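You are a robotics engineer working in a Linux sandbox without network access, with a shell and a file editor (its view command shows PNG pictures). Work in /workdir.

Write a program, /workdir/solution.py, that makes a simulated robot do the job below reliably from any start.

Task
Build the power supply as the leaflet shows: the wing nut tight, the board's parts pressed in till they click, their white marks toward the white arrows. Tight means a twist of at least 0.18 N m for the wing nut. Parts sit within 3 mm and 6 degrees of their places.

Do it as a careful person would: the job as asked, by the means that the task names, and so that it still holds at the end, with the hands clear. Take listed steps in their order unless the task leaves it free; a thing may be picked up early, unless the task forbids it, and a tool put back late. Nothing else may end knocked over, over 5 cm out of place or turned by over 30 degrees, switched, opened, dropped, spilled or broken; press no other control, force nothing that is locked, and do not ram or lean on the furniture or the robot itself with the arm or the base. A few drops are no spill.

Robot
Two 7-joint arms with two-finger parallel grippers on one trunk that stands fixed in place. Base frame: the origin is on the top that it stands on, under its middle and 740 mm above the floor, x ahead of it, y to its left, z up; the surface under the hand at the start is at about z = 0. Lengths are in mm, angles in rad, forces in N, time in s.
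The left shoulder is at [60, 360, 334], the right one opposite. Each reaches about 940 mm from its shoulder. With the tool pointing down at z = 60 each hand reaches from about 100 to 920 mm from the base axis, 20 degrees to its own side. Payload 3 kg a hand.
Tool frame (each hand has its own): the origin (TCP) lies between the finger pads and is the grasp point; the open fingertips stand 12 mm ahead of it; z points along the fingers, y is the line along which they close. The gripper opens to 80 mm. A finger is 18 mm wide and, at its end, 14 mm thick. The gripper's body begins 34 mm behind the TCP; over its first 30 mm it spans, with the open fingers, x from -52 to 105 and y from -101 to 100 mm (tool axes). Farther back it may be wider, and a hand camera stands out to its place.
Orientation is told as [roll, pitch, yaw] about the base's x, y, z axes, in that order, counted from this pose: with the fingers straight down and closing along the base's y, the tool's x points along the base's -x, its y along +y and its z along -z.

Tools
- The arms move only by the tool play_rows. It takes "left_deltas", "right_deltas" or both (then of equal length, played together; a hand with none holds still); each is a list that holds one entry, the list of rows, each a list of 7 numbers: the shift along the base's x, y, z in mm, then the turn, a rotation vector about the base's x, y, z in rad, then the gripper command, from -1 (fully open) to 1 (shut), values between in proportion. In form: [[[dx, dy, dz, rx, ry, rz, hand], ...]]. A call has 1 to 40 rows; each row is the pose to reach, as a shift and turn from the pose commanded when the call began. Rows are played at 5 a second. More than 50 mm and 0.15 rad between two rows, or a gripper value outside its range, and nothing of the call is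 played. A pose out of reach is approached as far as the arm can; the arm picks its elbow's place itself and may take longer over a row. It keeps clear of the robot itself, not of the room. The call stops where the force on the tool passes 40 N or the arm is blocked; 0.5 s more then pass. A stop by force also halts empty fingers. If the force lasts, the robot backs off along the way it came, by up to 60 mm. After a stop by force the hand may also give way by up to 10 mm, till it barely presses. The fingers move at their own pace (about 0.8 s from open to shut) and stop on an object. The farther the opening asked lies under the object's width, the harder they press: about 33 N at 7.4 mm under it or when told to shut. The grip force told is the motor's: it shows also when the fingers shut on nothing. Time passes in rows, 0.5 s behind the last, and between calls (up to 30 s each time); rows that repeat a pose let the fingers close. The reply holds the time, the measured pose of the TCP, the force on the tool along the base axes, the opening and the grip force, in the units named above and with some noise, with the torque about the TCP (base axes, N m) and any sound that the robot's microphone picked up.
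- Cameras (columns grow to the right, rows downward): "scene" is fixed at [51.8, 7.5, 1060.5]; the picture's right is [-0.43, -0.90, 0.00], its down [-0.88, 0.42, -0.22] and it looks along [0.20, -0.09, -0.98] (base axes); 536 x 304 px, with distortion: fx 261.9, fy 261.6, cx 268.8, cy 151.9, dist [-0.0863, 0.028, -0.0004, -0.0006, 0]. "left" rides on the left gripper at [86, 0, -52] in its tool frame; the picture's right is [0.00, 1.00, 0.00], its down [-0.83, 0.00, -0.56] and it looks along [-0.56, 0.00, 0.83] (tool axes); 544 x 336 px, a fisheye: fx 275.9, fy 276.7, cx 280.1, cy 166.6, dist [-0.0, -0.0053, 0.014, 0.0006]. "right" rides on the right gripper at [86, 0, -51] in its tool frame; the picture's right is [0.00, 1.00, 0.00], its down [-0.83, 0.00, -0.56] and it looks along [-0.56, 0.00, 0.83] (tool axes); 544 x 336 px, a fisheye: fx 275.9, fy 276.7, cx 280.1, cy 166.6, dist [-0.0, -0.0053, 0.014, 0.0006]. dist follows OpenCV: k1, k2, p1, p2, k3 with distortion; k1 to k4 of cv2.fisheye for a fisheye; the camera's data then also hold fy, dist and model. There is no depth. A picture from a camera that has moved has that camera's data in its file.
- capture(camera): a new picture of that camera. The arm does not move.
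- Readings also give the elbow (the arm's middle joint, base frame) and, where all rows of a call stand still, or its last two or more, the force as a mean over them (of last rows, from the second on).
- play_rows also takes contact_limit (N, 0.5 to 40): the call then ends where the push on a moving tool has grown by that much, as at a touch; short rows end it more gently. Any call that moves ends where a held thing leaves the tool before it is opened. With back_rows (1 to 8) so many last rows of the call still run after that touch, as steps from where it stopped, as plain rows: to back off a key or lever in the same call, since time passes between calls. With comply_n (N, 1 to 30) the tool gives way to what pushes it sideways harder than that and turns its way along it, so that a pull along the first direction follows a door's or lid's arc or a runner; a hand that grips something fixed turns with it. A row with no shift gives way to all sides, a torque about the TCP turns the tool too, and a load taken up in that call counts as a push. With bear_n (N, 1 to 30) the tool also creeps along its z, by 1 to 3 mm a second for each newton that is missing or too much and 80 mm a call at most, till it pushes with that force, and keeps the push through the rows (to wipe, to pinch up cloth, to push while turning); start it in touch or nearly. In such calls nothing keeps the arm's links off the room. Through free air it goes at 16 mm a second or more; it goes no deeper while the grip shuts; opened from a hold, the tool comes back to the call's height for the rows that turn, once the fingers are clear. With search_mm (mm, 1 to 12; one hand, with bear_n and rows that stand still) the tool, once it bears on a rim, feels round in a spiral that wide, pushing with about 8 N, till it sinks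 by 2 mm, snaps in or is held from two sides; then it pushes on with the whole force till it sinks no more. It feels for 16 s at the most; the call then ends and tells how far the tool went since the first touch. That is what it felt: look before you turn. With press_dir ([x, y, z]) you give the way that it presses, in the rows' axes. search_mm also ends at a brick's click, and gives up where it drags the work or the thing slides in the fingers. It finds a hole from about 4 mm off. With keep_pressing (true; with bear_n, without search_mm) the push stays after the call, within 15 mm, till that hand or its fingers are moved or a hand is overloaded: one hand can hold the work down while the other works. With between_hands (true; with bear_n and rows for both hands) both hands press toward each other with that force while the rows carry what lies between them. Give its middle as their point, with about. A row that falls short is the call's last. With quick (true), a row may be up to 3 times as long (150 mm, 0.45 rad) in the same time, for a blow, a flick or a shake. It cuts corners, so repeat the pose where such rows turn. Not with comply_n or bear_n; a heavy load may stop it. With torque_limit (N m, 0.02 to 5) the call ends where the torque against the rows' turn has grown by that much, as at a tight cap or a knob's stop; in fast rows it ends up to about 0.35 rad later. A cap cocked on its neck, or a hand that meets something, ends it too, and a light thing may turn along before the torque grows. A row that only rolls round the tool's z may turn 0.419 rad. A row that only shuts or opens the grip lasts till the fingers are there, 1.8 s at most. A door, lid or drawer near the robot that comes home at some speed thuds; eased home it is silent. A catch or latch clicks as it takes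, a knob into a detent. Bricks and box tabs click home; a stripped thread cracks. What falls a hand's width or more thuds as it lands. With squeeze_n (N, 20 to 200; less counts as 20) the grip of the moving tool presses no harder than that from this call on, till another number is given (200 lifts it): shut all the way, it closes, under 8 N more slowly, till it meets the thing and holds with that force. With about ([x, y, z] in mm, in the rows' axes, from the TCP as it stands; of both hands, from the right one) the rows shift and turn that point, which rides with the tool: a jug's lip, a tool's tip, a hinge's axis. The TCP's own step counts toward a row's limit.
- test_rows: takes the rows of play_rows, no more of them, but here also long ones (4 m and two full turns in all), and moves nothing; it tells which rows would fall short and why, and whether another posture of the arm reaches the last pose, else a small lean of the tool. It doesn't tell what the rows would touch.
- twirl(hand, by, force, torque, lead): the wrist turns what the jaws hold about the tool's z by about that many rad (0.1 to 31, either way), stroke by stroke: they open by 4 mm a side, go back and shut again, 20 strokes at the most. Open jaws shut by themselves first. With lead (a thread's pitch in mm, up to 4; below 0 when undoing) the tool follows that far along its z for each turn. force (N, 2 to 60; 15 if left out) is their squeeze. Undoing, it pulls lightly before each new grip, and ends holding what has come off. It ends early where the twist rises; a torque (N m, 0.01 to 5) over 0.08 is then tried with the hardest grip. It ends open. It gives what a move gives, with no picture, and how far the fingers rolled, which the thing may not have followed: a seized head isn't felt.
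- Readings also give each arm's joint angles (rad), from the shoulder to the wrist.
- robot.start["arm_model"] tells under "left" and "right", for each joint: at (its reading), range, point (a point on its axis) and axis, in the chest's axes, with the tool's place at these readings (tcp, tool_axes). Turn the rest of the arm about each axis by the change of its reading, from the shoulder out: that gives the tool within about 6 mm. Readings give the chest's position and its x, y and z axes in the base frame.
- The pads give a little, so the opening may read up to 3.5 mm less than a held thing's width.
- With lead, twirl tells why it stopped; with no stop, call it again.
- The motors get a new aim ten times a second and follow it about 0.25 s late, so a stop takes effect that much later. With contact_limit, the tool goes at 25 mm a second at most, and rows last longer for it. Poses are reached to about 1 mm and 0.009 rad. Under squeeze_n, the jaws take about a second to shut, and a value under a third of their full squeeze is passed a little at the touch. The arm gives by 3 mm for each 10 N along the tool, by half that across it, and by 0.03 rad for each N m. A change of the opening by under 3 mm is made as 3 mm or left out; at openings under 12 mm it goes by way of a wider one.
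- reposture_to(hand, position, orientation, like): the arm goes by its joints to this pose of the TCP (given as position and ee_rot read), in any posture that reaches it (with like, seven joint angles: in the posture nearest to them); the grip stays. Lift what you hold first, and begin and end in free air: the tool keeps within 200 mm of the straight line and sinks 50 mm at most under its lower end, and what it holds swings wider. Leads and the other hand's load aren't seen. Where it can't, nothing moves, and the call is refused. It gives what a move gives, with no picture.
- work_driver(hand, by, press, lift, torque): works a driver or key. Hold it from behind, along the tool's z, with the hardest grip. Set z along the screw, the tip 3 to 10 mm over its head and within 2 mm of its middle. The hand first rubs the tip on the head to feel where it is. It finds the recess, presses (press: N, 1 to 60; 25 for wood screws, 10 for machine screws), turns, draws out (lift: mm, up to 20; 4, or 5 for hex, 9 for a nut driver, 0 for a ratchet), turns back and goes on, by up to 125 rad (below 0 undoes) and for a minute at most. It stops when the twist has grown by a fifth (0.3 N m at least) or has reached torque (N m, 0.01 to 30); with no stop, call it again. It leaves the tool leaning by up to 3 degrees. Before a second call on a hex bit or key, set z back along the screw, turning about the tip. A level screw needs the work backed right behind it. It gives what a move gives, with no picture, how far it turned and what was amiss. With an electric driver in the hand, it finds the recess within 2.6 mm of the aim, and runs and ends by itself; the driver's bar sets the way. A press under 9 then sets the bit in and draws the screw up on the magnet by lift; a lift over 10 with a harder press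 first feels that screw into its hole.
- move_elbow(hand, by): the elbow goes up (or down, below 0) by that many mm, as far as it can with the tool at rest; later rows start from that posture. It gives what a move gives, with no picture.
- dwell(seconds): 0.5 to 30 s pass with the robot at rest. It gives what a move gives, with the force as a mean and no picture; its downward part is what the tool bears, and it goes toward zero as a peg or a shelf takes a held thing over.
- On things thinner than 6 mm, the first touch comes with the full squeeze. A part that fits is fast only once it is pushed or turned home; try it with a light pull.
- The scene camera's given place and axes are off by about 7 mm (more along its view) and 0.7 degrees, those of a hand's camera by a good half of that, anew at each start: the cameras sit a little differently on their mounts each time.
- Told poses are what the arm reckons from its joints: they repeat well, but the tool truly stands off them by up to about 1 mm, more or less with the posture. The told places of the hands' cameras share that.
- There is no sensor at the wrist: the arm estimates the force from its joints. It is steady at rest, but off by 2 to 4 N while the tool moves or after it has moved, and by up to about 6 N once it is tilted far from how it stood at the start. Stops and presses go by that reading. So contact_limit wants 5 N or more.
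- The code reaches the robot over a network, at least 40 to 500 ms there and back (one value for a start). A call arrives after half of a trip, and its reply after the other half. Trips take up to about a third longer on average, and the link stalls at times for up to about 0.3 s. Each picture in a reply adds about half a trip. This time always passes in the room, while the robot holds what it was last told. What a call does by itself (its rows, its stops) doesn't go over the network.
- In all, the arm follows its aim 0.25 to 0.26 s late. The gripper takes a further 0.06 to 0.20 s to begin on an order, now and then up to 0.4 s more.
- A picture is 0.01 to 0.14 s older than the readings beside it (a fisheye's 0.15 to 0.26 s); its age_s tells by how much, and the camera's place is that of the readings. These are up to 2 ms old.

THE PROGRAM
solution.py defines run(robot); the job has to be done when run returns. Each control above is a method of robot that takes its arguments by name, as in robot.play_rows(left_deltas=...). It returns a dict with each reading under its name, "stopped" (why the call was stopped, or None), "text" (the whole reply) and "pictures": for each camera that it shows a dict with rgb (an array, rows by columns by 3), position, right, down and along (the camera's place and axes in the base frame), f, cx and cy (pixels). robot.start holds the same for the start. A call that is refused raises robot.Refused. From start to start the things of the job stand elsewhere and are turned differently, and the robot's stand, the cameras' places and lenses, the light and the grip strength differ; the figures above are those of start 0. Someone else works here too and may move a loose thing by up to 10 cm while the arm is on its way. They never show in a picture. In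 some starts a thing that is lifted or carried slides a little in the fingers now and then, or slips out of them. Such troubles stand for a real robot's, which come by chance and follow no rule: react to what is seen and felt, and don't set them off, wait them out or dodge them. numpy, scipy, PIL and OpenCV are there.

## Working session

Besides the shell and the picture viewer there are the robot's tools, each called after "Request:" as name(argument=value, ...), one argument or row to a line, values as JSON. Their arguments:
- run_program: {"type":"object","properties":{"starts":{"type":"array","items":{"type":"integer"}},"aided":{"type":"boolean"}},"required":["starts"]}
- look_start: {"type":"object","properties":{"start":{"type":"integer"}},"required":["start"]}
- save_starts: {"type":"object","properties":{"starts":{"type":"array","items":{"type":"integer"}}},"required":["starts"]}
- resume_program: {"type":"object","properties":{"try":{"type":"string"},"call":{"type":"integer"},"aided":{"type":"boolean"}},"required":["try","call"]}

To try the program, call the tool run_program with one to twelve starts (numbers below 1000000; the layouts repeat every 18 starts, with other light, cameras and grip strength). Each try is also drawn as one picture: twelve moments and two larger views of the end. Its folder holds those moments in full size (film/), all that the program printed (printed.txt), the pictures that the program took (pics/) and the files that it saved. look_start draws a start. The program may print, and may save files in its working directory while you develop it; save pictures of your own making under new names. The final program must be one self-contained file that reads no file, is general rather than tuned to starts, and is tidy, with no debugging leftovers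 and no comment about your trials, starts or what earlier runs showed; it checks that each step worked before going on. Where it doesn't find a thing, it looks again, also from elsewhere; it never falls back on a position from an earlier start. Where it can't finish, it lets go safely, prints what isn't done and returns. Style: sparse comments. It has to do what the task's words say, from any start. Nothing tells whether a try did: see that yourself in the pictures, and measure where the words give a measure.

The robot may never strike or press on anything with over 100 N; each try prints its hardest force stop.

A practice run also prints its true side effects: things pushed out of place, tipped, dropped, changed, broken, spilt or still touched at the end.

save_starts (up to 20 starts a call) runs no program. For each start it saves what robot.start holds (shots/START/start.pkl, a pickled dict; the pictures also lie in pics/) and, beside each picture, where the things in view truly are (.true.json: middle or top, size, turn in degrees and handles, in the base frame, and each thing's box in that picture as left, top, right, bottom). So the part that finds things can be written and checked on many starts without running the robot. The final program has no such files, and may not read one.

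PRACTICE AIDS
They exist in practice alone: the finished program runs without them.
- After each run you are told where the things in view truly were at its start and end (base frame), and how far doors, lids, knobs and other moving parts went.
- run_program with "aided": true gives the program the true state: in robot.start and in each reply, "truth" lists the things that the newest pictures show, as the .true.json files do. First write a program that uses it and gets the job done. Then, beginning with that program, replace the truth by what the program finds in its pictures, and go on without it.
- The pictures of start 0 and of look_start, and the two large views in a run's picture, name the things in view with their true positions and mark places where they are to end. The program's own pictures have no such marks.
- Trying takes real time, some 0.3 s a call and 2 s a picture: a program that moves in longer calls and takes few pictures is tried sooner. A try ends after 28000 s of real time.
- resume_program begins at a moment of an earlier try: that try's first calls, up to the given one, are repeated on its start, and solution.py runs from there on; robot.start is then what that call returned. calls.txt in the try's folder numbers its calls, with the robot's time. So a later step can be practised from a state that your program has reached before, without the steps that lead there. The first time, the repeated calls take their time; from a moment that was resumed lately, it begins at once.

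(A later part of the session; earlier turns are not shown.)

```bash
cd /workdir && cat src/10*.py src/15*.py src/50*.py src/55*.py
```

```text
"""Builds the power supply with two arms, guided by the hand cameras. Lengths are in mm."""
from dataclasses import dataclass, field
from functools import cache, cached_property

import cv2
import numpy as np
from scipy import ndimage
from scipy.optimize import least_squares, linear_sum_assignment
from scipy.spatial.transform import Rotation

HANDS = ("left", "right")
UP = np.array([0.0, 0.0, 1.0])


class Trouble(Exception):
    """A step did not work."""


class Lost(Trouble):
    """A part is not where it was thought to be."""


class Refusal(Trouble):
    """The robot did not take a call."""


# ---------------------------------------------------------------- poses (4 x 4 matrices)

def pose(position=(0, 0, 0), axes=np.eye(3)):
    result = np.eye(4)
    result[:3, :3], result[:3, 3] = axes, position
    return result


def shift(x=0.0, y=0.0, z=0.0):
    return pose((x, y, z))


def turn(axes, degrees):
    return pose(axes=Rotation.from_euler(axes, degrees, degrees=True).as_matrix())


def twist(six):
    return pose(six[:3], Rotation.from_rotvec(six[3:6]).as_matrix())


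def inverse(frame):
    return pose(-frame[:3, :3].T @ frame[:3, 3], frame[:3, :3].T)


def carry(frame, points):
    return np.asarray(points) @ frame[:3, :3].T + frame[:3, 3]


def unit(vectors):
    return vectors / (np.linalg.norm(vectors, axis=-1, keepdims=True) + 1e-12)


def grid(*axes):
    return np.stack(np.meshgrid(*axes), -1).reshape(-1, len(axes))


def gap(first, second):
    """Distance in mm and angle in degrees between two poses."""
    step = inverse(first) @ second
    return np.linalg.norm(step[:3, 3]), np.degrees(Rotation.from_matrix(step[:3, :3]).magnitude())


def heading(vector):
    return np.degrees(np.arctan2(vector[1], vector[0]))


def lean(frame):
    return np.degrees(np.arccos(np.clip(frame[2, 2], -1, 1)))


DOWN = turn("y", 180)

import pickle, time
np.set_printoptions(precision=2, suppress=True, linewidth=170)
LOG = []
TAG = [""]
np.set_printoptions(legacy="1.25")
DBG = open("dbg.txt", "w") if __name__ not in ("prod",) else None
def debug(*a):
    print("  .", *[round(float(x), 2) if isinstance(x, (float, np.floating)) else x for x in a], flush=True, file=DBG)
def record(view, picture, cell, shot):
    LOG.append(dict(tag=TAG[0], pic=picture, hand=view.hand, tool=view.tool, mount=view.mount, opening=view.opening, joints=cell.arms[HANDS.index(view.hand)].joints, told=cell.arms[HANDS.index(view.hand)].tool, truth=cell.reply.get("truth"), time=cell.reply["time"], balance=cell.arms[HANDS.index(view.hand)].balance, board=getattr(cell, "board", None), load=[a.load and (a.load.part.name, a.load.held) for a in cell.arms], tools=[(a.tool, a.opening) for a in cell.arms], parts=[(p.name, p.place, p.fitted) for p in cell.parts], fixed=(cell.leaflet, cell.holder)))
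    TRUTH[:] = LOG[-1]["truth"] = shot.get("truth") or []
def save_log():
    pickle.dump(LOG, open("log.pkl", "wb"))
TRUTH = []
def truly(part, place):
    name = {"toroid": "transformer"}.get(part.name, part.name)
    near = [(place[:3, 3] - t["centre"], t.get("yaw"), t.get("tilt")) for t in TRUTH if t["name"].split()[-1] == name]
    return min(near, key=lambda n: np.linalg.norm(n[0])) if near else None
def degs(frame):
    return untwist(frame) * [1, 1, 1, 57.3, 57.3, 57.3]
def said(cell):
    return [l[:150] for l in cell.reply["text"].splitlines() if not l.startswith(("left", "right", "time", "chest", "head", "truth"))][:4]

# ---------------------------------------------------------------- arms

def hand_balls(opening):
    """Balls (x, y, z, radius) in the tool's frame that enclose the hand and wrist."""
    balls = [(0, y, z, 27) for y in np.linspace(-84, 84, 7) for z in (-51, -82)]
    balls += [(-36, 0, -60, 29), (50, 0, -70, 18), (88, 0, -51, 21), (0, 0, -130, 62)]
    balls += [(0, side * (opening / 2 + y), z, r) for side in (-1, 1) for y, z, r in ((7, 3, 15), (17, -20, 18))]
    return np.array(balls, float)


def segment_distance(points, first, last):
    run = last - first
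    share = np.clip(np.sum((points - first) * run, -1) / np.sum(run * run, -1), 0, 1)
    return np.linalg.norm(points - first - share[..., None] * run, axis=-1)


class Arm:
    """One arm's kinematics and its present state."""

    def __init__(self, hand, start):
        model, chest = start["arm_model"][hand], np.array(start["chest position"])
        self.hand = hand
        self.pivots, self.axes = np.array(model["point"]) + chest, unit(np.array(model["axis"]))
        self.rest, (self.low, self.high) = np.array(model["at"]), np.array(model["range"]).T
        self.rest_tool = pose(model["tcp"] + chest, Rotation.from_matrix(np.transpose(model["tool_axes"])).as_matrix())
        self.crosses = np.array([np.cross(np.eye(3), axis) for axis in self.axes])
        self.shoulder = self.pivots[0]
        self.side = np.sign(self.shoulder[1])
        self.read(start)
        self.aim, self.asked = self.tool, self.opening
        self.mount, self.balance = TOLD_MOUNT, 1.0
        self.load = None

    def read(self, reply):
        angles = Rotation.from_euler("xyz", reply[self.hand + "_ee_rot"])
        self.tool = pose(reply[self.hand + "_position"], angles.as_matrix()) @ DOWN
        self.joints = np.array(reply[self.hand + "_joint angles"])
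        self.opening = reply[self.hand + "_width"]
        self.force = np.array(reply[self.hand + "_wrist_force"])
        self.moment = np.array(reply[self.hand + "_moment"])

    def forward(self, joints):
        """Tool positions and axes, and the joints' pivots and axes, for rows of joint angles."""
        joints = np.atleast_2d(joints)
        spin, offset = np.tile(np.eye(3), (len(joints), 1, 1)), np.zeros((len(joints), 3))
        pivots, axes = np.zeros((2, len(joints), 7, 3))
        for j, cross in enumerate(self.crosses):
            pivots[:, j], axes[:, j] = spin @ self.pivots[j] + offset, spin @ self.axes[j]
            angle = (joints[:, j] - self.rest[j])[:, None, None]
            spin = spin @ (np.eye(3) + np.sin(angle) * cross + (1 - np.cos(angle)) * (cross @ cross))
            offset = pivots[:, j] - spin @ self.pivots[j]
        return spin @ self.rest_tool[:3, 3] + offset, spin @ self.rest_tool[:3, :3], pivots, axes

    def tool_at(self, joints):
        position, spin = self.forward(joints)[:2]
        return pose(position[0], spin[0])

    def solve(self, target, seeds, steps=40):
        """Joint angles near the seeds that reach the target, which of them do, and how nimble they are."""
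        joints = np.atleast_2d(seeds).copy()
        for _ in range(steps):
            position, spin, pivots, axes = self.forward(joints)
            turning = Rotation.from_matrix(target[:3, :3] @ spin.transpose(0, 2, 1)).as_rotvec()
            error = np.c_[(target[:3, 3] - position) / 400, turning]
            rates = np.concatenate([np.cross(axes, position[:, None] - pivots) / 400, axes], 2)
            square = rates.transpose(0, 2, 1) @ rates
            if np.abs(error).max() < 2e-4:
                break
            step = (rates @ np.linalg.solve(square + 1e-3 * np.eye(6), error[..., None]))[..., 0]
            step *= np.minimum(1, 0.5 / (np.abs(step).max(1, keepdims=True) + 1e-9))
            joints = np.clip(joints + step, self.low + 0.07, self.high - 0.07)
        return joints, np.linalg.norm(error, axis=1) < 2e-3, np.sqrt(np.abs(np.linalg.eigvalsh(square)[:, 0]))

    def balls(self, joints):
        """Centres and radii of balls round the links (the first LINK_BALLS), the hand and its load."""
        position, spin, pivots, axes = self.forward(joints)
        shoulder, upper, elbow, wrist = (pivots[:, j] for j in (1, 2, 3, 4))
        forearm = axes[:, 4] * np.sign(np.sum(axes[:, 4] * (wrist - elbow), 1))[:, None]
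        back = -spin[:, :, 2]
        links = [(shoulder + (upper - shoulder) * share, 66) for share in (0.3, 0.6, 0.9)]
        links += [(elbow + axes[:, 3] * side, 66) for side in (-45, 45)]
        links += [(wrist - forearm * length, 64) for length in (330, 255)]
        links += [(wrist - forearm * length + axes[:, 5] * side * out, 54) for side in (-1, 1)
                  for length, out in ((175, 25), (90, 55), (0, 70))]
        links += [(wrist, 58), (position + back * 175, 55), (position + back * 225, 55)]
        carried = hand_balls(self.opening)
        if self.load is not None:
            carried = np.vstack([carried, self.load.ball()])
        centres = np.concatenate([np.stack([centre for centre, _ in links], 1),
                                  position[:, None] + carried[:, :3] @ spin.transpose(0, 2, 1)], 1)
        return centres, np.r_[[radius for _, radius in links], carried[:, 3]], pivots


LINK_BALLS, FOREARM_BALLS = 16, 7


def camera_pose(picture):
    axes = np.c_[picture["right"], picture["down"], picture["along"]]
    return pose(picture["position"], Rotation.from_matrix(axes).as_matrix())


# ---------------------------------------------------------------- moving

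MAST = np.array([[10, 0, 70], [-150, 0, 800]], float)
MAST_FOOT = Shape(12).box(-10, 0, 165, 60, 0, 100, "other").rod(0, 0, 100, 0, 60, "other")
ARM_FOOT = Shape(12).rod(0, 0, 150, 0, 150, "other").box(-85, 0, 140, 190, 0, 25, "other").box(
    -70, 0, 140, 130, 0, 130, "other")
ARM_TRUNK = Shape(1e3).rod(0, 0, 190, 0, 400).box(-85, 0, 150, 220, 0, 130)


class Motion:
    """Moves the arms without touching the room, the things on the bench or each other."""

    def __init__(self, robot):
        self.robot = robot
        self.arms = [Arm(hand, robot.start) for hand in HANDS]
        self.random = np.random.default_rng(0)
        self.reply, self.clicked = robot.start, False

    def bulk(self):
        """Rough shapes and places of all that stands in the room."""
        raise NotImplementedError

    def other(self, arm):
        return self.arms[1 - self.arms.index(arm)]

    def call(self, control, **arguments):
        try:
            self.reply = getattr(self.robot, control)(**arguments)
        except self.robot.Refused as refusal:
            raise Refusal(str(refusal)) from None
        self.clicked |= any(line.startswith("heard") and ("snap" in line or "click" in line)
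                            for line in self.reply["text"].splitlines())
        for arm in self.arms:
            arm.read(self.reply)
        "heard" in self.reply["text"] and debug("HEARD", said(self))
        for arm in self.arms:
            if arm.load and arm.opening < 0.4:
                debug("SLIPPED", said(self), arm.tool[:3, 3])
                arm.load, arm.aim = None, arm.tool
                raise Lost("it slipped out of the jaws")

    def fixed_distance(self, points):
        room = [points[..., 2], segment_distance(points, *MAST) - 30, MAST_FOOT.distance(np.eye(4), points)]
        for arm in self.arms:
            room.append(ARM_FOOT.distance(shift(*arm.shoulder[:2]), points))
        return np.min(room, 0)

    def clearance(self, arm, joints, with_hand=True, partner=None):
        """The room that the arm has in each posture. `partner` is a planned posture of the other arm."""
        centres, radii, pivots = arm.balls(joints)
        if not with_hand:
            centres, radii = centres[:, :LINK_BALLS], radii[:LINK_BALLS]
        room = self.fixed_distance(centres)
        for shape, place in self.bulk():
            room = np.minimum(room, shape.distance(place, centres))
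        mate = self.other(arm)
        mate_centres, mate_radii, _ = mate.balls(mate.joints if partner is None else partner)
        apart = np.linalg.norm(centres[:, :, None] - mate_centres[0], axis=-1) - mate_radii
        apart[:, :LINK_BALLS - 2] -= 25
        apart[:, LINK_BALLS - 2:, :LINK_BALLS - 2] -= 25
        room = np.minimum(room, apart.min(-1))
        for column, first, radius in ((mate.shoulder, 0, 104), (arm.shoulder, FOREARM_BALLS, 96)):
            far = centres[:, first:]
            trunk = np.minimum(segment_distance(far, column * (1, 1, 0), column) - radius,
                               np.linalg.norm(far - column, axis=-1) - 100)
            room[:, first:] = np.minimum(room[:, first:], trunk)
        upper = segment_distance(centres[:, LINK_BALLS - 3:], pivots[:, 1:2], pivots[:, 2:3]) - 62
        room[:, LINK_BALLS - 3:] = np.minimum(room[:, LINK_BALLS - 3:], upper)
        return (room - radii).min(1)

    def postures(self, arm, stations, partner=None):
        """Postures at the first station from which the tool can glide through the others: (cost, joints), best first."""
        seeds = self.random.uniform(arm.low, arm.high, (130, 7))
        seeds[:60, [1, 3, 5]] = self.random.normal((0, 2.2, 1), 0.4, (60, 3))
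        seeds[:60, [0, 2, 4]] *= 0.4
        seeds[60:80, 1:6] = self.random.normal((0.4, 0, 2.7, 2.6, -0.1), 0.15, (20, 5))
        seeds[60:70, 4] *= -1
        seeds[0] = arm.joints
        first, good, nimble = arm.solve(stations[0], seeds)
        first, nimble = first[good], nimble[good]
        if not len(first):
            return []
        joints, slack = first, np.minimum(first - arm.low, arm.high - first)
        room = self.clearance(arm, first, partner=partner)
        for before, station in zip(stations, stations[1:]):
            distance, angle = gap(before, station)
            for step in blend(before, station, int(max(distance / 50, angle / 25)) + 1):
                moved, good, now_nimble = arm.solve(step, joints, 12)
                good &= np.abs(moved - joints).max(1) < 0.7
                joints, nimble = moved, np.minimum(nimble, now_nimble)
                slack = np.minimum(slack, np.minimum(joints - arm.low, arm.high - joints))
                room = np.minimum(room, np.where(good, self.clearance(arm, joints, False, partner), -1))
        cost = (12 * np.sum(np.maximum(0.45 - slack, 0) ** 2, 1) + 60 * np.maximum(0.2 - nimble, 0) ** 2
                + (np.maximum(40 - room, 0) / 30) ** 2 + 0.04 * np.sum((first - arm.joints) ** 2, 1)
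                + 0.12 * np.sum(first[:, [2, 4]] ** 2, 1) + 0.05 * first[:, 0] ** 2)
        order = [k for k in np.argsort(cost) if room[k] > 3 and slack[k].min() > 0.1 and nimble[k] > 0.04]
        return [(cost[k], first[k]) for k in order]

    def route(self, arm, goal):
        """Joint angles to pass on a clear way to the goal, or None."""
        ends = np.array([arm.joints, goal])
        tight = self.clearance(arm, ends)

        def free(first, last):
            line = np.linspace(first, last, int(np.abs(last - first).max() / 0.03) + 2)
            away = np.abs(line[:, None] - ends).max(2)
            needed = np.minimum(25, (np.minimum(tight, 25) - 2 + 40 * np.maximum(away - 0.1, 0)).min(1))
            return all(np.all(self.clearance(arm, line[k::4]) > needed[k::4])
                       for k in (0, 2, 1, 3) if k < len(line))

        if free(*ends):
            return [goal]
        trees = [[(ends[0], None)], [(ends[1], None)]]
        for attempt in range(1200):
            grown, target = trees[attempt % 2], trees[1 - attempt % 2]
            wish = np.clip(self.random.normal(ends[0] + self.random.random() * (ends[1] - ends[0]),
                                              0.3 + attempt / 400), arm.low + 0.1, arm.high - 0.1)
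            near = min(grown, key=lambda node: np.sum((node[0] - wish) ** 2))
            node = (near[0] + (wish - near[0]) * min(1, 0.7 / np.abs(wish - near[0]).max()), near)
            if not free(near[0], node[0]):
                continue
            grown.append(node)
            across = min(target, key=lambda other: np.sum((other[0] - node[0]) ** 2))
            if free(node[0], across[0]):
                head, tail = (node, across) if attempt % 2 == 0 else (across, node)
                way = lineage(head)[::-1] + lineage(tail)
                short = [0]
                while short[-1] < len(way) - 1:
                    here = short[-1]
                    short.append(next(k for k in range(len(way) - 1, here, -1)
                                      if k == here + 1 or free(way[here], way[k])))
                return [way[k] for k in short[1:]]
        return None

    def travel(self, arm, goal, target=None):
        """Goes to a posture through free air; False if there is no way."""
        for _ in range(3):
            way = self.route(arm, goal)
            if way is None:
                debug("no route", arm.joints, goal)
                return False
            stops = np.vstack([np.linspace(first, last, int(np.abs((last - first) * SWING).max()) + 2)[1:]
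                               for first, last in zip([arm.joints] + way, way)])
            if all(self.reposture(arm, joints, target if k == len(stops) - 1 else None)
                   for k, joints in enumerate(stops)):
                return True
        return False

    def reposture(self, arm, joints, target=None, splits=1):
        target = arm.tool_at(joints) if target is None else target
        axes = (target @ DOWN)[:3, :3]
        angles = [np.arctan2(axes[2, 1], axes[2, 2]), -np.arcsin(np.clip(axes[2, 0], -1, 1)), np.arctan2(axes[1, 0], axes[0, 0])]
        try:
            self.call("reposture_to", hand=arm.hand, position=target[:3, 3].tolist(),
                      orientation=[float(angle) for angle in angles], like=joints.tolist())
        except Refusal:
            debug("refused", arm.hand, arm.joints, joints)
            return (splits > 0 and self.reposture(arm, (arm.joints + joints) / 2, None, splits - 1)
                    and self.reposture(arm, joints, target, splits - 1))
        arrived = gap(arm.tool, target)[0] < 4 and not self.reply["stopped"]
        (not arrived or np.abs(arm.joints - joints).max() > 0.2) and debug("reposture off", arm.hand, self.reply["stopped"], gap(arm.tool, target), arm.joints - joints, joints)
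        arm.aim = target if arrived else arm.tool
        if self.reply["stopped"]:
            raise Trouble("the arm met something on its way")
        return arrived

    def reach(self, arm, stations, options=None):
        """Brings the tool to the first station, in a posture that suits the others; False if it cannot."""
        options = self.postures(arm, stations) if options is None else options
        tried = []
        for _, joints in options:
            if len(tried) < 3 and all(np.abs(joints - old).max() > 0.8 for old in tried):
                if self.travel(arm, joints, stations[0]):
                    return True
                tried.append(joints)
        return False

    def park(self, arm):
        if np.abs(arm.joints - PARKED).max() > 0.2 and not self.travel(arm, PARKED):
            self.glide(arm, shift(z=60) @ arm.aim)
            self.travel(arm, PARKED)

    def play(self, arm, targets, opening=None, **options):
        """Plays one row for each pose. Gives why the call was stopped, or None."""
        if opening is not None:
            arm.asked = opening
        grip = float(np.clip(1 - arm.asked / 40, -1, 1))
        rows = [[*(target[:3, 3] - arm.aim[:3, 3]).tolist(),
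                 *Rotation.from_matrix(target[:3, :3] @ arm.aim[:3, :3].T).as_rotvec().tolist(), grip]
                for target in targets]
        self.call("play_rows", **{arm.hand + "_deltas": [rows]}, **options)
        distance, angle = gap(arm.tool, targets[-1])
        astray = self.reply["stopped"] or "bear_n" in options or distance > 6 or angle > 2
        astray and not options and debug("astray", self.reply["stopped"], distance, angle, arm.joints)
        arm.aim = arm.tool if astray else targets[-1]
        return self.reply["stopped"]

    def glide(self, arm, target, step=30, opening=None, **options):
        """Moves the tool in a straight line, by `step` in each row. Tells whether it got there."""
        distance, angle = gap(arm.aim, target)
        count = min(int(max(distance / step, angle / 7)) + 1, 38)
        self.play(arm, blend(arm.aim, target, count) + [target], opening, **options)
        return arm.aim is target

    def move(self, arm, target, step=30):
        if not self.glide(arm, target, step):
            raise Trouble("the hand did not get where it should")

    def jaws(self, arm, opening):
        self.play(arm, [arm.aim] * 3, opening)

    def look(self, arm):
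        shot = self.robot.capture(camera=arm.hand)
        picture = shot["pictures"][arm.hand]
        tool = pose(arm.tool[:3, 3], camera_pose(picture)[:3, :3] @ TOLD_MOUNT[:3, :3].T)
        view = View(picture, arm.hand, tool, arm.mount, arm.opening, arm.balance)
        record(view, picture, self, shot)
        return view


PARKED = np.array([-1.3, -0.3, 0, 2.2, 0, 1.2, 0])
SWING = np.array([1.1, 1.1, 1.1, 1.1, 0.8, 0.8, 0.3])
TOLD_MOUNT = shift(86.5, 0, -51.7) @ turn("y", -34.2) @ turn("z", 90)


def blend(first, last, count):
    turning = Rotation.from_matrix(last[:3, :3] @ first[:3, :3].T).as_rotvec()
    return [pose(first[:3, 3] + (last[:3, 3] - first[:3, 3]) * share,
                 Rotation.from_rotvec(turning * share).as_matrix() @ first[:3, :3])
            for share in np.arange(1, count + 1) / count]


def lineage(node):
    return [] if node is None else [node[0]] + lineage(node[1])


def viewpoint(spot, yaw, tilt, distance):
    """The tool's pose at which the camera looks at the spot, `tilt` degrees off the vertical."""
    camera = turn("z", yaw) @ turn("y", 34.2 - tilt) @ DOWN @ pose(axes=TOLD_MOUNT[:3, :3])
    return shift(*spot) @ camera @ shift(z=-distance) @ inverse(TOLD_MOUNT)
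```

```bash
cd /workdir && cat src/45*.py src/60*.py src/70*.py
```

```text
# ---------------------------------------------------------------- grasps

class Field:
    """Distances to a shape, in a table."""

    def __init__(self, shape, step):
        self.low, self.step = shape.corners.min(0) - 12, step
        xs, ys, zs = (np.arange(low, high + 12 + step, step) for low, high in zip(self.low, shape.corners.max(0)))
        self.table = np.array([shape.distance(np.eye(4), grid([x], ys, zs)).reshape(len(ys), -1) for x in xs], np.float32)

    def distance(self, points):
        cells = np.clip(((points - self.low) / self.step + 0.5).astype(int), 0, np.array(self.table.shape) - 1)
        return self.table[cells[..., 0], cells[..., 1], cells[..., 2]]


PALM_FIELD, FINGER_FIELD = Field(PALM, 2.0), Field(FINGER, 0.5)


def hand_distance(points, opening):
    """How far points, given in the tool's frame, are from the hand."""
    mirrored = points.copy()
    mirrored[..., 1] = np.abs(points[..., 1]) - opening / 2
    return np.minimum(PALM_FIELD.distance(points), FINGER_FIELD.distance(mirrored))


@cache
def hand_points(opening):
    points = np.vstack([carry(place, shape.ends[:, 0]) for shape, place in hand_shapes(opening)])
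    return points[np.unique(np.rint(points / 2), axis=0, return_index=True)[1]]


def hand_room(tool, opening, things):
    """The gap between the hand and the nearest of the things, up to 10 mm."""
    points, room = carry(tool, hand_points(round(opening, 1))), 10.0
    for shape, place in things:
        if shape.distance(place, carry(tool, [(0, 0, -70)]))[0] < 170:
            theirs = carry(inverse(tool) @ place, shape.ends[:, 0])
            room = min(room, shape.distance(place, points).min(), hand_distance(theirs, opening).min())
    return room


@dataclass(eq=False)
class Grasp:
    tool: np.ndarray        # in the part's frame
    width: float
    cost: float
    way: tuple              # which pinch, yaw and tilt


@cache
def pinch_table(pinch, tilt):
    """Levels on the part's axis and depths in the jaws for a pinch, with costs. Long contacts cost little."""
    breadth, low, high = pinch.breadth, pinch.low, pinch.high
    face = grid(np.linspace(-breadth, breadth, 1 + 2 * int(breadth)), [0], np.linspace(low, high, 1 + 2 * int(high - low)))
    spots = (grid(np.arange(low - 9, high + 9, 0.5 if high - low < 15 else 1.5), [3]) if tilt % 180 == 0
             else grid(np.arange(low - 6, high + 6.1, 2.0), np.arange(1.5, 11.6, 1.0)))
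    rows = []
    for level, depth in spots:
        touch = carry(inverse(shift(z=level) @ turn("y", tilt) @ DOWN @ shift(z=3 - depth)), face)[:, ::2]
        touch = touch[np.all(np.abs(touch) < 8.6, 1)]
        if len(touch) > 2:
            span, margin = np.sqrt(12 * touch.var(0).sum()), 9 - np.abs(touch.mean(0)).max()
            rows.append((level, depth, (max(15 - span, 0) / 7) ** 2 + (max(8 - margin, 0) / 4) ** 2))
    return np.array(sorted(rows, key=lambda row: row[2])).reshape(-1, 3)


def grasps(kind, place, tilts, most_lean, start=0):
    """The pinches of a part at that place that come from above and clear the bench, cheapest first.

    The yaws round a cylinder are counted from `start`."""
    found = []
    for number, pinch in enumerate(kind.pinches):
        base = place @ pinch.frame
        for yaw, tilt in grid(pinch.yaws or np.arange(0, 360, 30) + start, tilts):
            frame = turn("z", yaw) @ turn("y", tilt) @ DOWN
            upward = (base @ frame)[2, :3]
            leaning, slope = np.degrees([np.arccos(np.clip(-upward[2], -1, 1)), np.arcsin(min(abs(upward[1]), 1))])
            if leaning > most_lean or slope > (35 if pinch.yaws else 20):
                continue
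            rows = pinch_table(pinch, tilt)
            lowest = (hand_points(pinch.width + 7) @ upward).min()
            rows = rows[base[2, 3] + rows[:, 0] * base[2, 2] - rows[:, 1] * upward[2] + lowest > 0.6]
            for level, depth, cost in rows[np.unique(rows[:, 0], return_index=True)[1]]:
                found.append(Grasp(pinch.frame @ shift(z=level) @ frame @ shift(z=-depth), pinch.width,
                                   cost + 0.5 * (leaning / 45) ** 2 + (slope / 15) ** 2, (number, yaw, tilt)))
    return sorted(found, key=lambda grasp: grasp.cost)


def hands_apart(lift, finals):
    """The gaps between a hand that holds a part and another in each of the final grasps, all of one width."""
    steps = inverse(lift.tool) @ np.array([final.tool for final in finals])
    back, gaps = np.linalg.inv(steps), np.full(len(finals), 10.0)
    for stride, own_play, their_play in ((13, 0, HANDOVER_PLAY), (1, 0, HANDOVER_PLAY), (1, HANDOVER_PLAY, 0)):
        own, theirs = lift.width + own_play, finals[0].width + their_play
        for frames, moved, fixed in ((steps, theirs, own), (back, own, theirs)):
            clear, points = gaps > 2, hand_points(moved)[::stride]
            points = points[points[:, 2] > -90] @ frames[clear, :3, :3].transpose(0, 2, 1) + frames[clear, None, :3, 3]
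            gaps[clear] = np.minimum(gaps[clear], hand_distance(points, fixed).min(1))
    return gaps


HANDOVER_PLAY = 8

# ---------------------------------------------------------------- what is known of the bench

@dataclass(eq=False)
class Part:
    name: str
    socket: str
    place: np.ndarray = None    # while it lies loose
    fitted: np.ndarray = None   # in the board's frame, once it is home
    missed: list = field(default_factory=list)      # the hands and tool poses with which a pick failed

    @property
    def kind(self):
        return KINDS[self.name]


@dataclass
class Load:
    part: Part
    held: np.ndarray            # the part in the tool's frame
    width: float
    alike: tuple                # the kind's, less those that have proved wrong
    doubtful: bool = False
    examined: int = 0
    misfits: int = 0

    def ball(self):
        return np.r_[self.held[:3, 3], np.linalg.norm(self.part.kind.bulk.corners, axis=1).max()]

    def grasp(self):
        return Grasp(inverse(self.held), self.width, 0, ())


def level_yaw(place):
    """The yaw about a part's axis at which the jaws close level."""
    return round(heading(place[2])) if abs(place[2, 2]) < 0.98 else 0


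def fits_round(kind, grasp):
    return hand_room(grasp.tool, grasp.width + 1.5, [(kind.bulk, np.eye(4))]) > 0.2


def crowding(room):
    return (max(5 - room, 0) / 3.5) ** 2


def takeovers(lift, finals):
    """The final grasps that leave room for a hand in `lift`, as (cost, grasp), the best of each way."""
    found = {}
    for width in {final.width for final in finals}:
        group = [final for final in finals if final.width == width]
        for final, room in zip(group, hands_apart(lift, group)):
            if room > 2 and final.cost + crowding(room) < found.get(final.way, [np.inf])[0]:
                found[final.way] = (final.cost + crowding(room), final)
    return sorted(found.values(), key=lambda option: option[0])


def set_on_side(kind, grasp, side):
    """The tool's pose, over the origin, that stands a part on that side as nearly as the hand allows, and the lean left."""
    upright = DOWN @ inverse(grasp.tool)
    turning = Rotation.align_vectors([-UP], [upright[:3, :3] @ side])[0].as_rotvec()
    for left in range(0, 91, 3):
        rest = twist(np.r_[0, 0, 0, turning - unit(turning) * min(np.radians(left), np.linalg.norm(turning))])
        tool = set_down(kind.shape, (0, 0), rest @ pose(axes=upright[:3, :3])) @ grasp.tool
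        lowest = carry(tool, hand_points(grasp.width + 10))[:, 2].min()
        if lowest > -1:
            return shift(z=max(1 - lowest, 0)) @ tool, left
    return shift(z=1 - lowest) @ tool, 0


class Bench:
    """The places of the things, and the grasps that they leave room for."""

    def __init__(self):
        self.parts = [Part(*step) for step in STEPS]
        self.board = self.leaflet = self.holder = None
        self.unsurveyed = True

    def things(self, but=None):
        if self.leaflet is None:
            return UNKNOWN_ROOM
        things = [(BOARD_BULK, self.board), (LEAFLET_BULK, self.leaflet), (WALL, shift(self.leaflet[0, 3] + 200))]
        things += [(HOLDER_BULK, self.holder)] * (self.holder is not None) + [(CLUTTER, np.eye(4))] * self.unsurveyed
        places = [(part, part.place if part.fitted is None else self.board @ part.fitted) for part in self.parts]
        return things + [(part.kind.bulk, place) for part, place in places if place is not None and part is not but]

    def homes(self, part, held, alike):
        """The poses in which the part is home with the hand above it."""
        middle = self.board @ shift(*SOCKETS[part.socket], part.kind.seated)
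        homes = [middle @ turned for turned in alike if (turned @ inverse(held))[2, 2] < -0.97]
        if part.kind.round and homes:
            start = heading((homes[0] @ inverse(held))[:, 1])
            homes = [shift(*middle[:3, 3]) @ turn("z", yaw - start) @ pose(axes=homes[0][:3, :3]) for yaw in range(0, 360, 30)]
        return homes

    def room_at_home(self, part, tool, width):
        """The hand's room on letting go, and its opening then. What goes over the stud may drop the last bit."""
        tool, things = shift(z=1.5 * (part.socket == "stud")) @ tool, self.things(part)
        room = hand_room(tool, width + 7, things)
        return (room, width + 7) if room > 2 or room < -1 else (min(hand_room(tool, width + 4, things), 2), width + 4)

    def finals(self, part, start, alike):
        """The grasps in which the part can be put home, their costs raised where it is crowded there."""
        kind, rooms, found = part.kind, {}, []

        def room_at(tool, width):
            key = (width, *np.round(tool[:3].ravel(), 2) + 0.0)
            if key not in rooms:
                rooms[key] = self.room_at_home(part, tool, width)[0]
            return rooms[key]

        for end_up in [UPRIGHT, INVERTED][:1 + any(turned[2, 2] < 0 for turned in alike)]:
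            for grasp in grasps(kind, shift(z=kind.seated) @ end_up, (0, 180), 1, start):
                if grasp.cost < 5 and fits_round(kind, grasp):
                    best = 0
                    for home in self.homes(part, inverse(grasp.tool), alike):
                        best = best if best > 5 else max(best, room_at(home @ grasp.tool, grasp.width))
                    if best > 1.3:
                        found.append(Grasp(grasp.tool, grasp.width, grasp.cost + crowding(best), grasp.way))
        return sorted(found, key=lambda grasp: grasp.cost)

    def approach(self, part, grasp):
        """The cost and the opening with which the hand gets to a grasp of a loose part; None if it cannot."""
        tool, things = part.place @ grasp.tool, self.things(part) + FIXTURES
        if not fits_round(part.kind, grasp):
            return None
        options = []
        for play, cost in ((13, 0), (7, 0.5)):
            opening = grasp.width + play
            room = hand_room(tool, opening, things)
            if room > 1.5 and carry(tool, hand_points(opening))[:, 2].min() > 0.4:
                room = min(room, *(hand_room(tool @ shift(z=-back), opening, things) for back in (15, 40)))
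                options += [(cost + crowding(room), opening)] if room > 1.5 else []
                if room > 4:
                    break
        return min(options, default=None)

    def clear_spots(self, part, arm):
        """Spots on the mat with much room round them and easy to reach, the best first."""
        spots = grid(np.arange(220, 541, 20.0), np.arange(-500, 501, 20.0), [10])
        room = np.min([shape.distance(place, spots + (0, 0, z)) for shape, place in self.things(part) + FIXTURES
                       for z in (-5, 60)], 0)
        own, other = (np.linalg.norm(spots[:, :2] - arm.shoulder[:2] * (1, side), axis=1) for side in (1, -1))
        awkward = 0.3 * np.maximum(380 - np.minimum(own, other), 0) + 0.1 * np.maximum(own - 520, 0)
        return spots[np.argsort(awkward - np.minimum(room, 110)), :2]


WALL = Shape(1e3).box(100, 0, 200, 3000, 0, 2000)
CLUTTER = Shape(1e3).box(300, 0, 700, 1400, 0, 60)
UNKNOWN_ROOM = [(Shape(1e3).box(700, 0, 600, 3000, 0, 275), np.eye(4)), (CLUTTER, np.eye(4)), (WALL, shift(680))]
FIXTURES = [(MAST_FOOT, np.eye(4)), (ARM_FOOT, shift(60, 360)), (ARM_FOOT, shift(60, -360))]


# ---------------------------------------------------------------- looking

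class Looking(Motion, Bench):
    """Keeps the knowledge of the bench up to date."""

    def __init__(self, robot):
        Motion.__init__(self, robot)
        Bench.__init__(self)

    def bulk(self):
        return self.things()

    def by_reach(self, spot):
        return sorted(self.arms, key=lambda arm: -arm.side * spot[1])

    def look_from(self, arm, spot, yaw, tilt, distance):
        """A list with the view from there, empty if the arm cannot get there."""
        return [self.look(arm)] if self.reach(arm, [viewpoint(spot, yaw, tilt, distance)]) else []

    def overview(self, yaw):
        views = []
        for arm in self.arms:
            TAG[0] = "survey"
            if not arm.load:
                self.park(self.other(arm))
                for x, y in ((400, 90), (230, 100), (250, 420), (420, 400)):
                    views += self.look_from(arm, (x, y * arm.side, 0), yaw, 0, 420)
        return views

    def in_the_way(self, but):
        return [thing for thing in self.things(but) if thing[0] is not WALL]

    def find_fixtures(self, views):
        """Finds the board, the leaflet and the holder, and hides them in the views. False if they do not show."""
        masks = [(MAST_FOOT, np.eye(4)), (ARM_TRUNK, shift(60, 360)), (ARM_TRUNK, shift(60, -360))]
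        for view in views:
            view.hiding = masks
        board = find_board(views)
        if board is None:
            return False
        if self.board is None or gap(self.board, board)[0] > 4 or gap(self.board, board)[1] > 1.5:
            self.board = board
        masks.append((BOARD_BULK, self.board))
        masks += [(part.kind.bulk, self.board @ part.fitted) for part in self.parts if part.fitted is not None]
        leaflet = find_leaflet(views)
        if leaflet is None:
            return False
        masks.append((LEAFLET_SHADE, leaflet))
        self.leaflet, self.holder = leaflet, find_holder(views)
        masks += [(HOLDER_BULK, self.holder)] * (self.holder is not None)
        return True

    def survey(self):
        """Finds the things on the bench, and learns how the cameras sit on the hands."""
        for arm in self.arms:
            self.glide(arm, shift(z=max(0, 350 - arm.tool[2, 3])) @ arm.aim)
        views = []
        for yaw in SURVEY_YAWS:
            fresh = self.overview(yaw)
            for arm in self.arms:
                own = [view for view in fresh if view.hand == arm.hand]
                gains = white_balance(own) if own else 1.0
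                arm.balance = arm.balance * gains
                for view in own:
                    view.rgb = (view.rgb * gains).astype(np.float32)
            views += fresh
            if self.find_fixtures(views):
                break
        else:
            raise Trouble("the board and its leaflet are not found")
        for arm in self.arms[::-1]:
            self.park(self.other(arm))
            self.calibrate(arm)
        for view in views:
            view.mount = self.arms[HANDS.index(view.hand)].mount
        self.take_stock(views)

    def calibrate(self, arm):
        sightings, middle = [], carry(self.board, (0, -40, PCB_TOP))
        TAG[0] = "calib"
        for yaw, tilt, distance in ((0, 34, 175), (85, 25, 175), (0, 0, 200), (-85, 25, 175), (-170 * arm.side, 25, 185),
                                    (50, 30, 195), (-50, 30, 195), (130, 20, 200), (-130, 20, 200), (180, 10, 220), (0, 20, 230)):
            for view in self.look_from(arm, middle, yaw, tilt, distance) if len(sightings) < 5 else []:
                seen, share = sight_board(view, self.board)
                debug("calib", yaw, share)
                sightings += [(view.tool, seen)] if share > 0.35 else []
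        if len(sightings) < 3:
            raise Trouble("the board is not seen well enough")
        arm.mount, self.board = solve_mount(sightings, self.board)

    def take_stock(self, views):
        """Forgets the parts whose places are bare, and looks in the views for all that are missing."""
        if not self.find_fixtures(views):
            return
        masks, carried = views[0].hiding, [arm.load.part for arm in self.arms if arm.load]
        loose = [part for part in self.parts if part.fitted is None and part not in carried]
        for part in loose:
            if part.name == "card" and self.holder is not None:
                part.place = self.card_in_holder(views)
            elif part.place is not None and evidence(best_views(views, part.place[:3, 3], 2), part.kind, part.place) < -0.3:
                debug("forgotten", part.name)
                part.place = None
        for doubtful in (False, True):
            masks += [(part.kind.bulk, part.place) for part in loose if part.place is not None]
            loose = [part for part in loose if part.place is None]
            for part, place in zip(loose, find_parts(views, [part.kind for part in loose], doubtful) if loose else []):
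                part.place = place
        self.unsurveyed = False

    def card_in_holder(self, views):
        card, slot = KINDS["card"], self.holder @ CARD_SLOT
        near = best_views(views, carry(slot, (0, 0, 12)), 3)
        place = read_marks(near, card, slot)
        debug("card", evidence(near, card, place))
        return place if self.unsurveyed or evidence(near, card, place) > 0.1 else None

    def search(self, part):
        """Looks over the whole bench again, until the part's place is known."""
        views = []
        for yaw in SURVEY_YAWS:
            views += self.overview(yaw)
            self.take_stock(views)
            if part.place is not None or any(arm.load for arm in self.arms):
                return
        raise Trouble("it is nowhere to be seen")

    def close_views(self, part):
        """Two near views of a part from different sides, one of them toward its top if it lies."""
        spot, axis, hiding = part.place[:3, 3], part.place[:3, 2], self.in_the_way(part)
        TAG[0] = "inspect " + part.name
        for arm in self.by_reach(spot):
            self.park(self.other(arm))
            first = heading(-axis) if abs(axis[2]) < 0.7 and len(part.kind.spins) > 2 else heading(spot - arm.shoulder)
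            first = heading(part.place[:3, 0]) + 30 if part.name == "card" else first
            views, yaws = [], []
            for tilt, distance in ((36, 160), (15, 200), (25, 260)):
                for yaw in first + np.array([0, 40, -40, 110, -110, 180, 75, -75, 145, -145]):
                    if len(views) < 2 and all(np.cos(np.radians(yaw - old)) < 0.4 for old in yaws):
                        camera = (viewpoint(spot, yaw, tilt, distance) @ TOLD_MOUNT)[:3, 3]
                        hidden = cast([(shape, shift(*-camera) @ place) for shape, place in hiding],
                                      unit(spot - camera)[None])[0][0] < distance - 5
                        found = [] if hidden else self.look_from(arm, spot, yaw, tilt, distance)
                        views, yaws = views + found, yaws + [yaw] * len(found)
            for view in views:
                view.hiding = hiding
            if views:
                return arm, views
        raise Trouble("no hand gets a view of it")

    def inspect(self, part):
        """Measures where a part lies. Gives the arm that is over it."""
        arm, views = self.close_views(part)
        kind = part.kind
        if underside(kind.shape, part.place) > 5:
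            place, share = refine(views, kind.shape, read_marks(views, kind, part.place),
                                  (2, 2, 1.5, 0.05, 0.05, 0.05), (8, 5, 3, 2))
        else:
            place, share = locate(views, kind, part.place[:3, 3], 9)
            if share < 0.6:
                place, share = max((place, share), locate(views, kind, part.place[:3, 3], 27), key=lambda fit: fit[1])
        debug("inspect", part.name, len(views), share, evidence(views, kind, place), place[:3, 3], lean(place), truly(part, place))
        if share < 0.42 or evidence(views, kind, place) < -0.3:
            part.place = None
            raise Lost("it is not where it was")
        part.place = place
        return arm

    def sight(self, arm, view):
        """Brings the board's place up to date from a near view."""
        view.hiding = [thing for thing in self.in_the_way(None) if thing[0] is not BOARD_BULK]
        if arm.load:
            view.hiding.append((arm.load.part.kind.bulk, view.tool @ arm.load.held))
        board, share = refine([view], BOARD, self.board, (2, 2, 0.7, 0.002, 0.002, 0.02), (8, 5, 3, 2))
        debug("board", share, degs(inverse(self.board) @ board))
        if share < 0.4:
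            raise Lost("the board is not where it was")
        self.board = board

    def check_load(self, arm):
        """Measures how the part sits in the jaws. Gives the view."""
        load, view = arm.load, self.look(arm)
        kind, place = load.part.kind, view.tool @ load.held
        fitted, share = refine([view], kind.shape, place, (0.3, 0.2, 1.5, 0.01, 0.03, 0.003), (6, 3, 2), "other", view.tool)
        slid, slid_share = relocate_held([view], kind, place)
        apart = np.linalg.norm(slid[:3, 3] - fitted[:3, 3]) + np.degrees(np.arccos(min(slid[:3, 2] @ fitted[:3, 2], 1))) / 3
        load.doubtful = (slid_share > share + 0.1 + 0.1 * load.examined and apart > 2
                         or (share < 0.4 or abs(arm.opening - load.width + 1) > 4) and not load.examined)
        debug("load", arm.opening, share, slid_share, "DOUBT" * bool(load.doubtful), (inverse(view.tool) @ fitted - load.held)[:3, 3], gap(place, fitted)[1], (inverse(view.tool) @ slid - load.held)[:3, 3], gap(place, slid)[1], truly(load.part, fitted))
        if load.doubtful:
            raise Trouble("it has slid in the jaws")
        load.held = inverse(view.tool) @ fitted
        return view

    def examine(self, arm):
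        """Shows the held part to the other hand's camera, and measures it in the views of both."""
        load, mate = arm.load, self.other(arm)
        TAG[0] = "examine " + load.part.name
        self.park(mate)
        for x, yaw in ((330, -90), (330, -60), (280, -120), (330, 0)):
            if self.reach(arm, [shift(x, 40 * arm.side, 180) @ turn("z", yaw * arm.side) @ DOWN]):
                break
        views = [self.look(arm)]
        place = views[0].tool @ load.held
        for aside, tilt, distance in ((0, 65, 180), (30, 60, 190), (-30, 60, 190), (0, 50, 240), (40, 75, 240), (-40, 75, 240)):
            if len(views) < 2:
                views += self.look_from(mate, place[:3, 3], heading(arm.tool[:, 0]) + aside, tilt, distance)
        for view in views[1:]:
            view.hiding = hand_shapes(arm.opening, arm.tool, PAD_SEEN)
        found, share = relocate_held(views, load.part.kind, place)
        found = read_marks(views, load.part.kind, found, MARK_MARGIN)
        debug("examine", len(views), share, degs(inverse(views[0].tool) @ found @ inverse(load.held))[3:], (inverse(views[0].tool) @ found - load.held)[:3, 3], truly(load.part, found))
        load.held, load.doubtful, load.examined = inverse(views[0].tool) @ found, False, load.examined + 1
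        self.park(mate)


SURVEY_YAWS = (0, 50, -50)
MARK_MARGIN = 25
```

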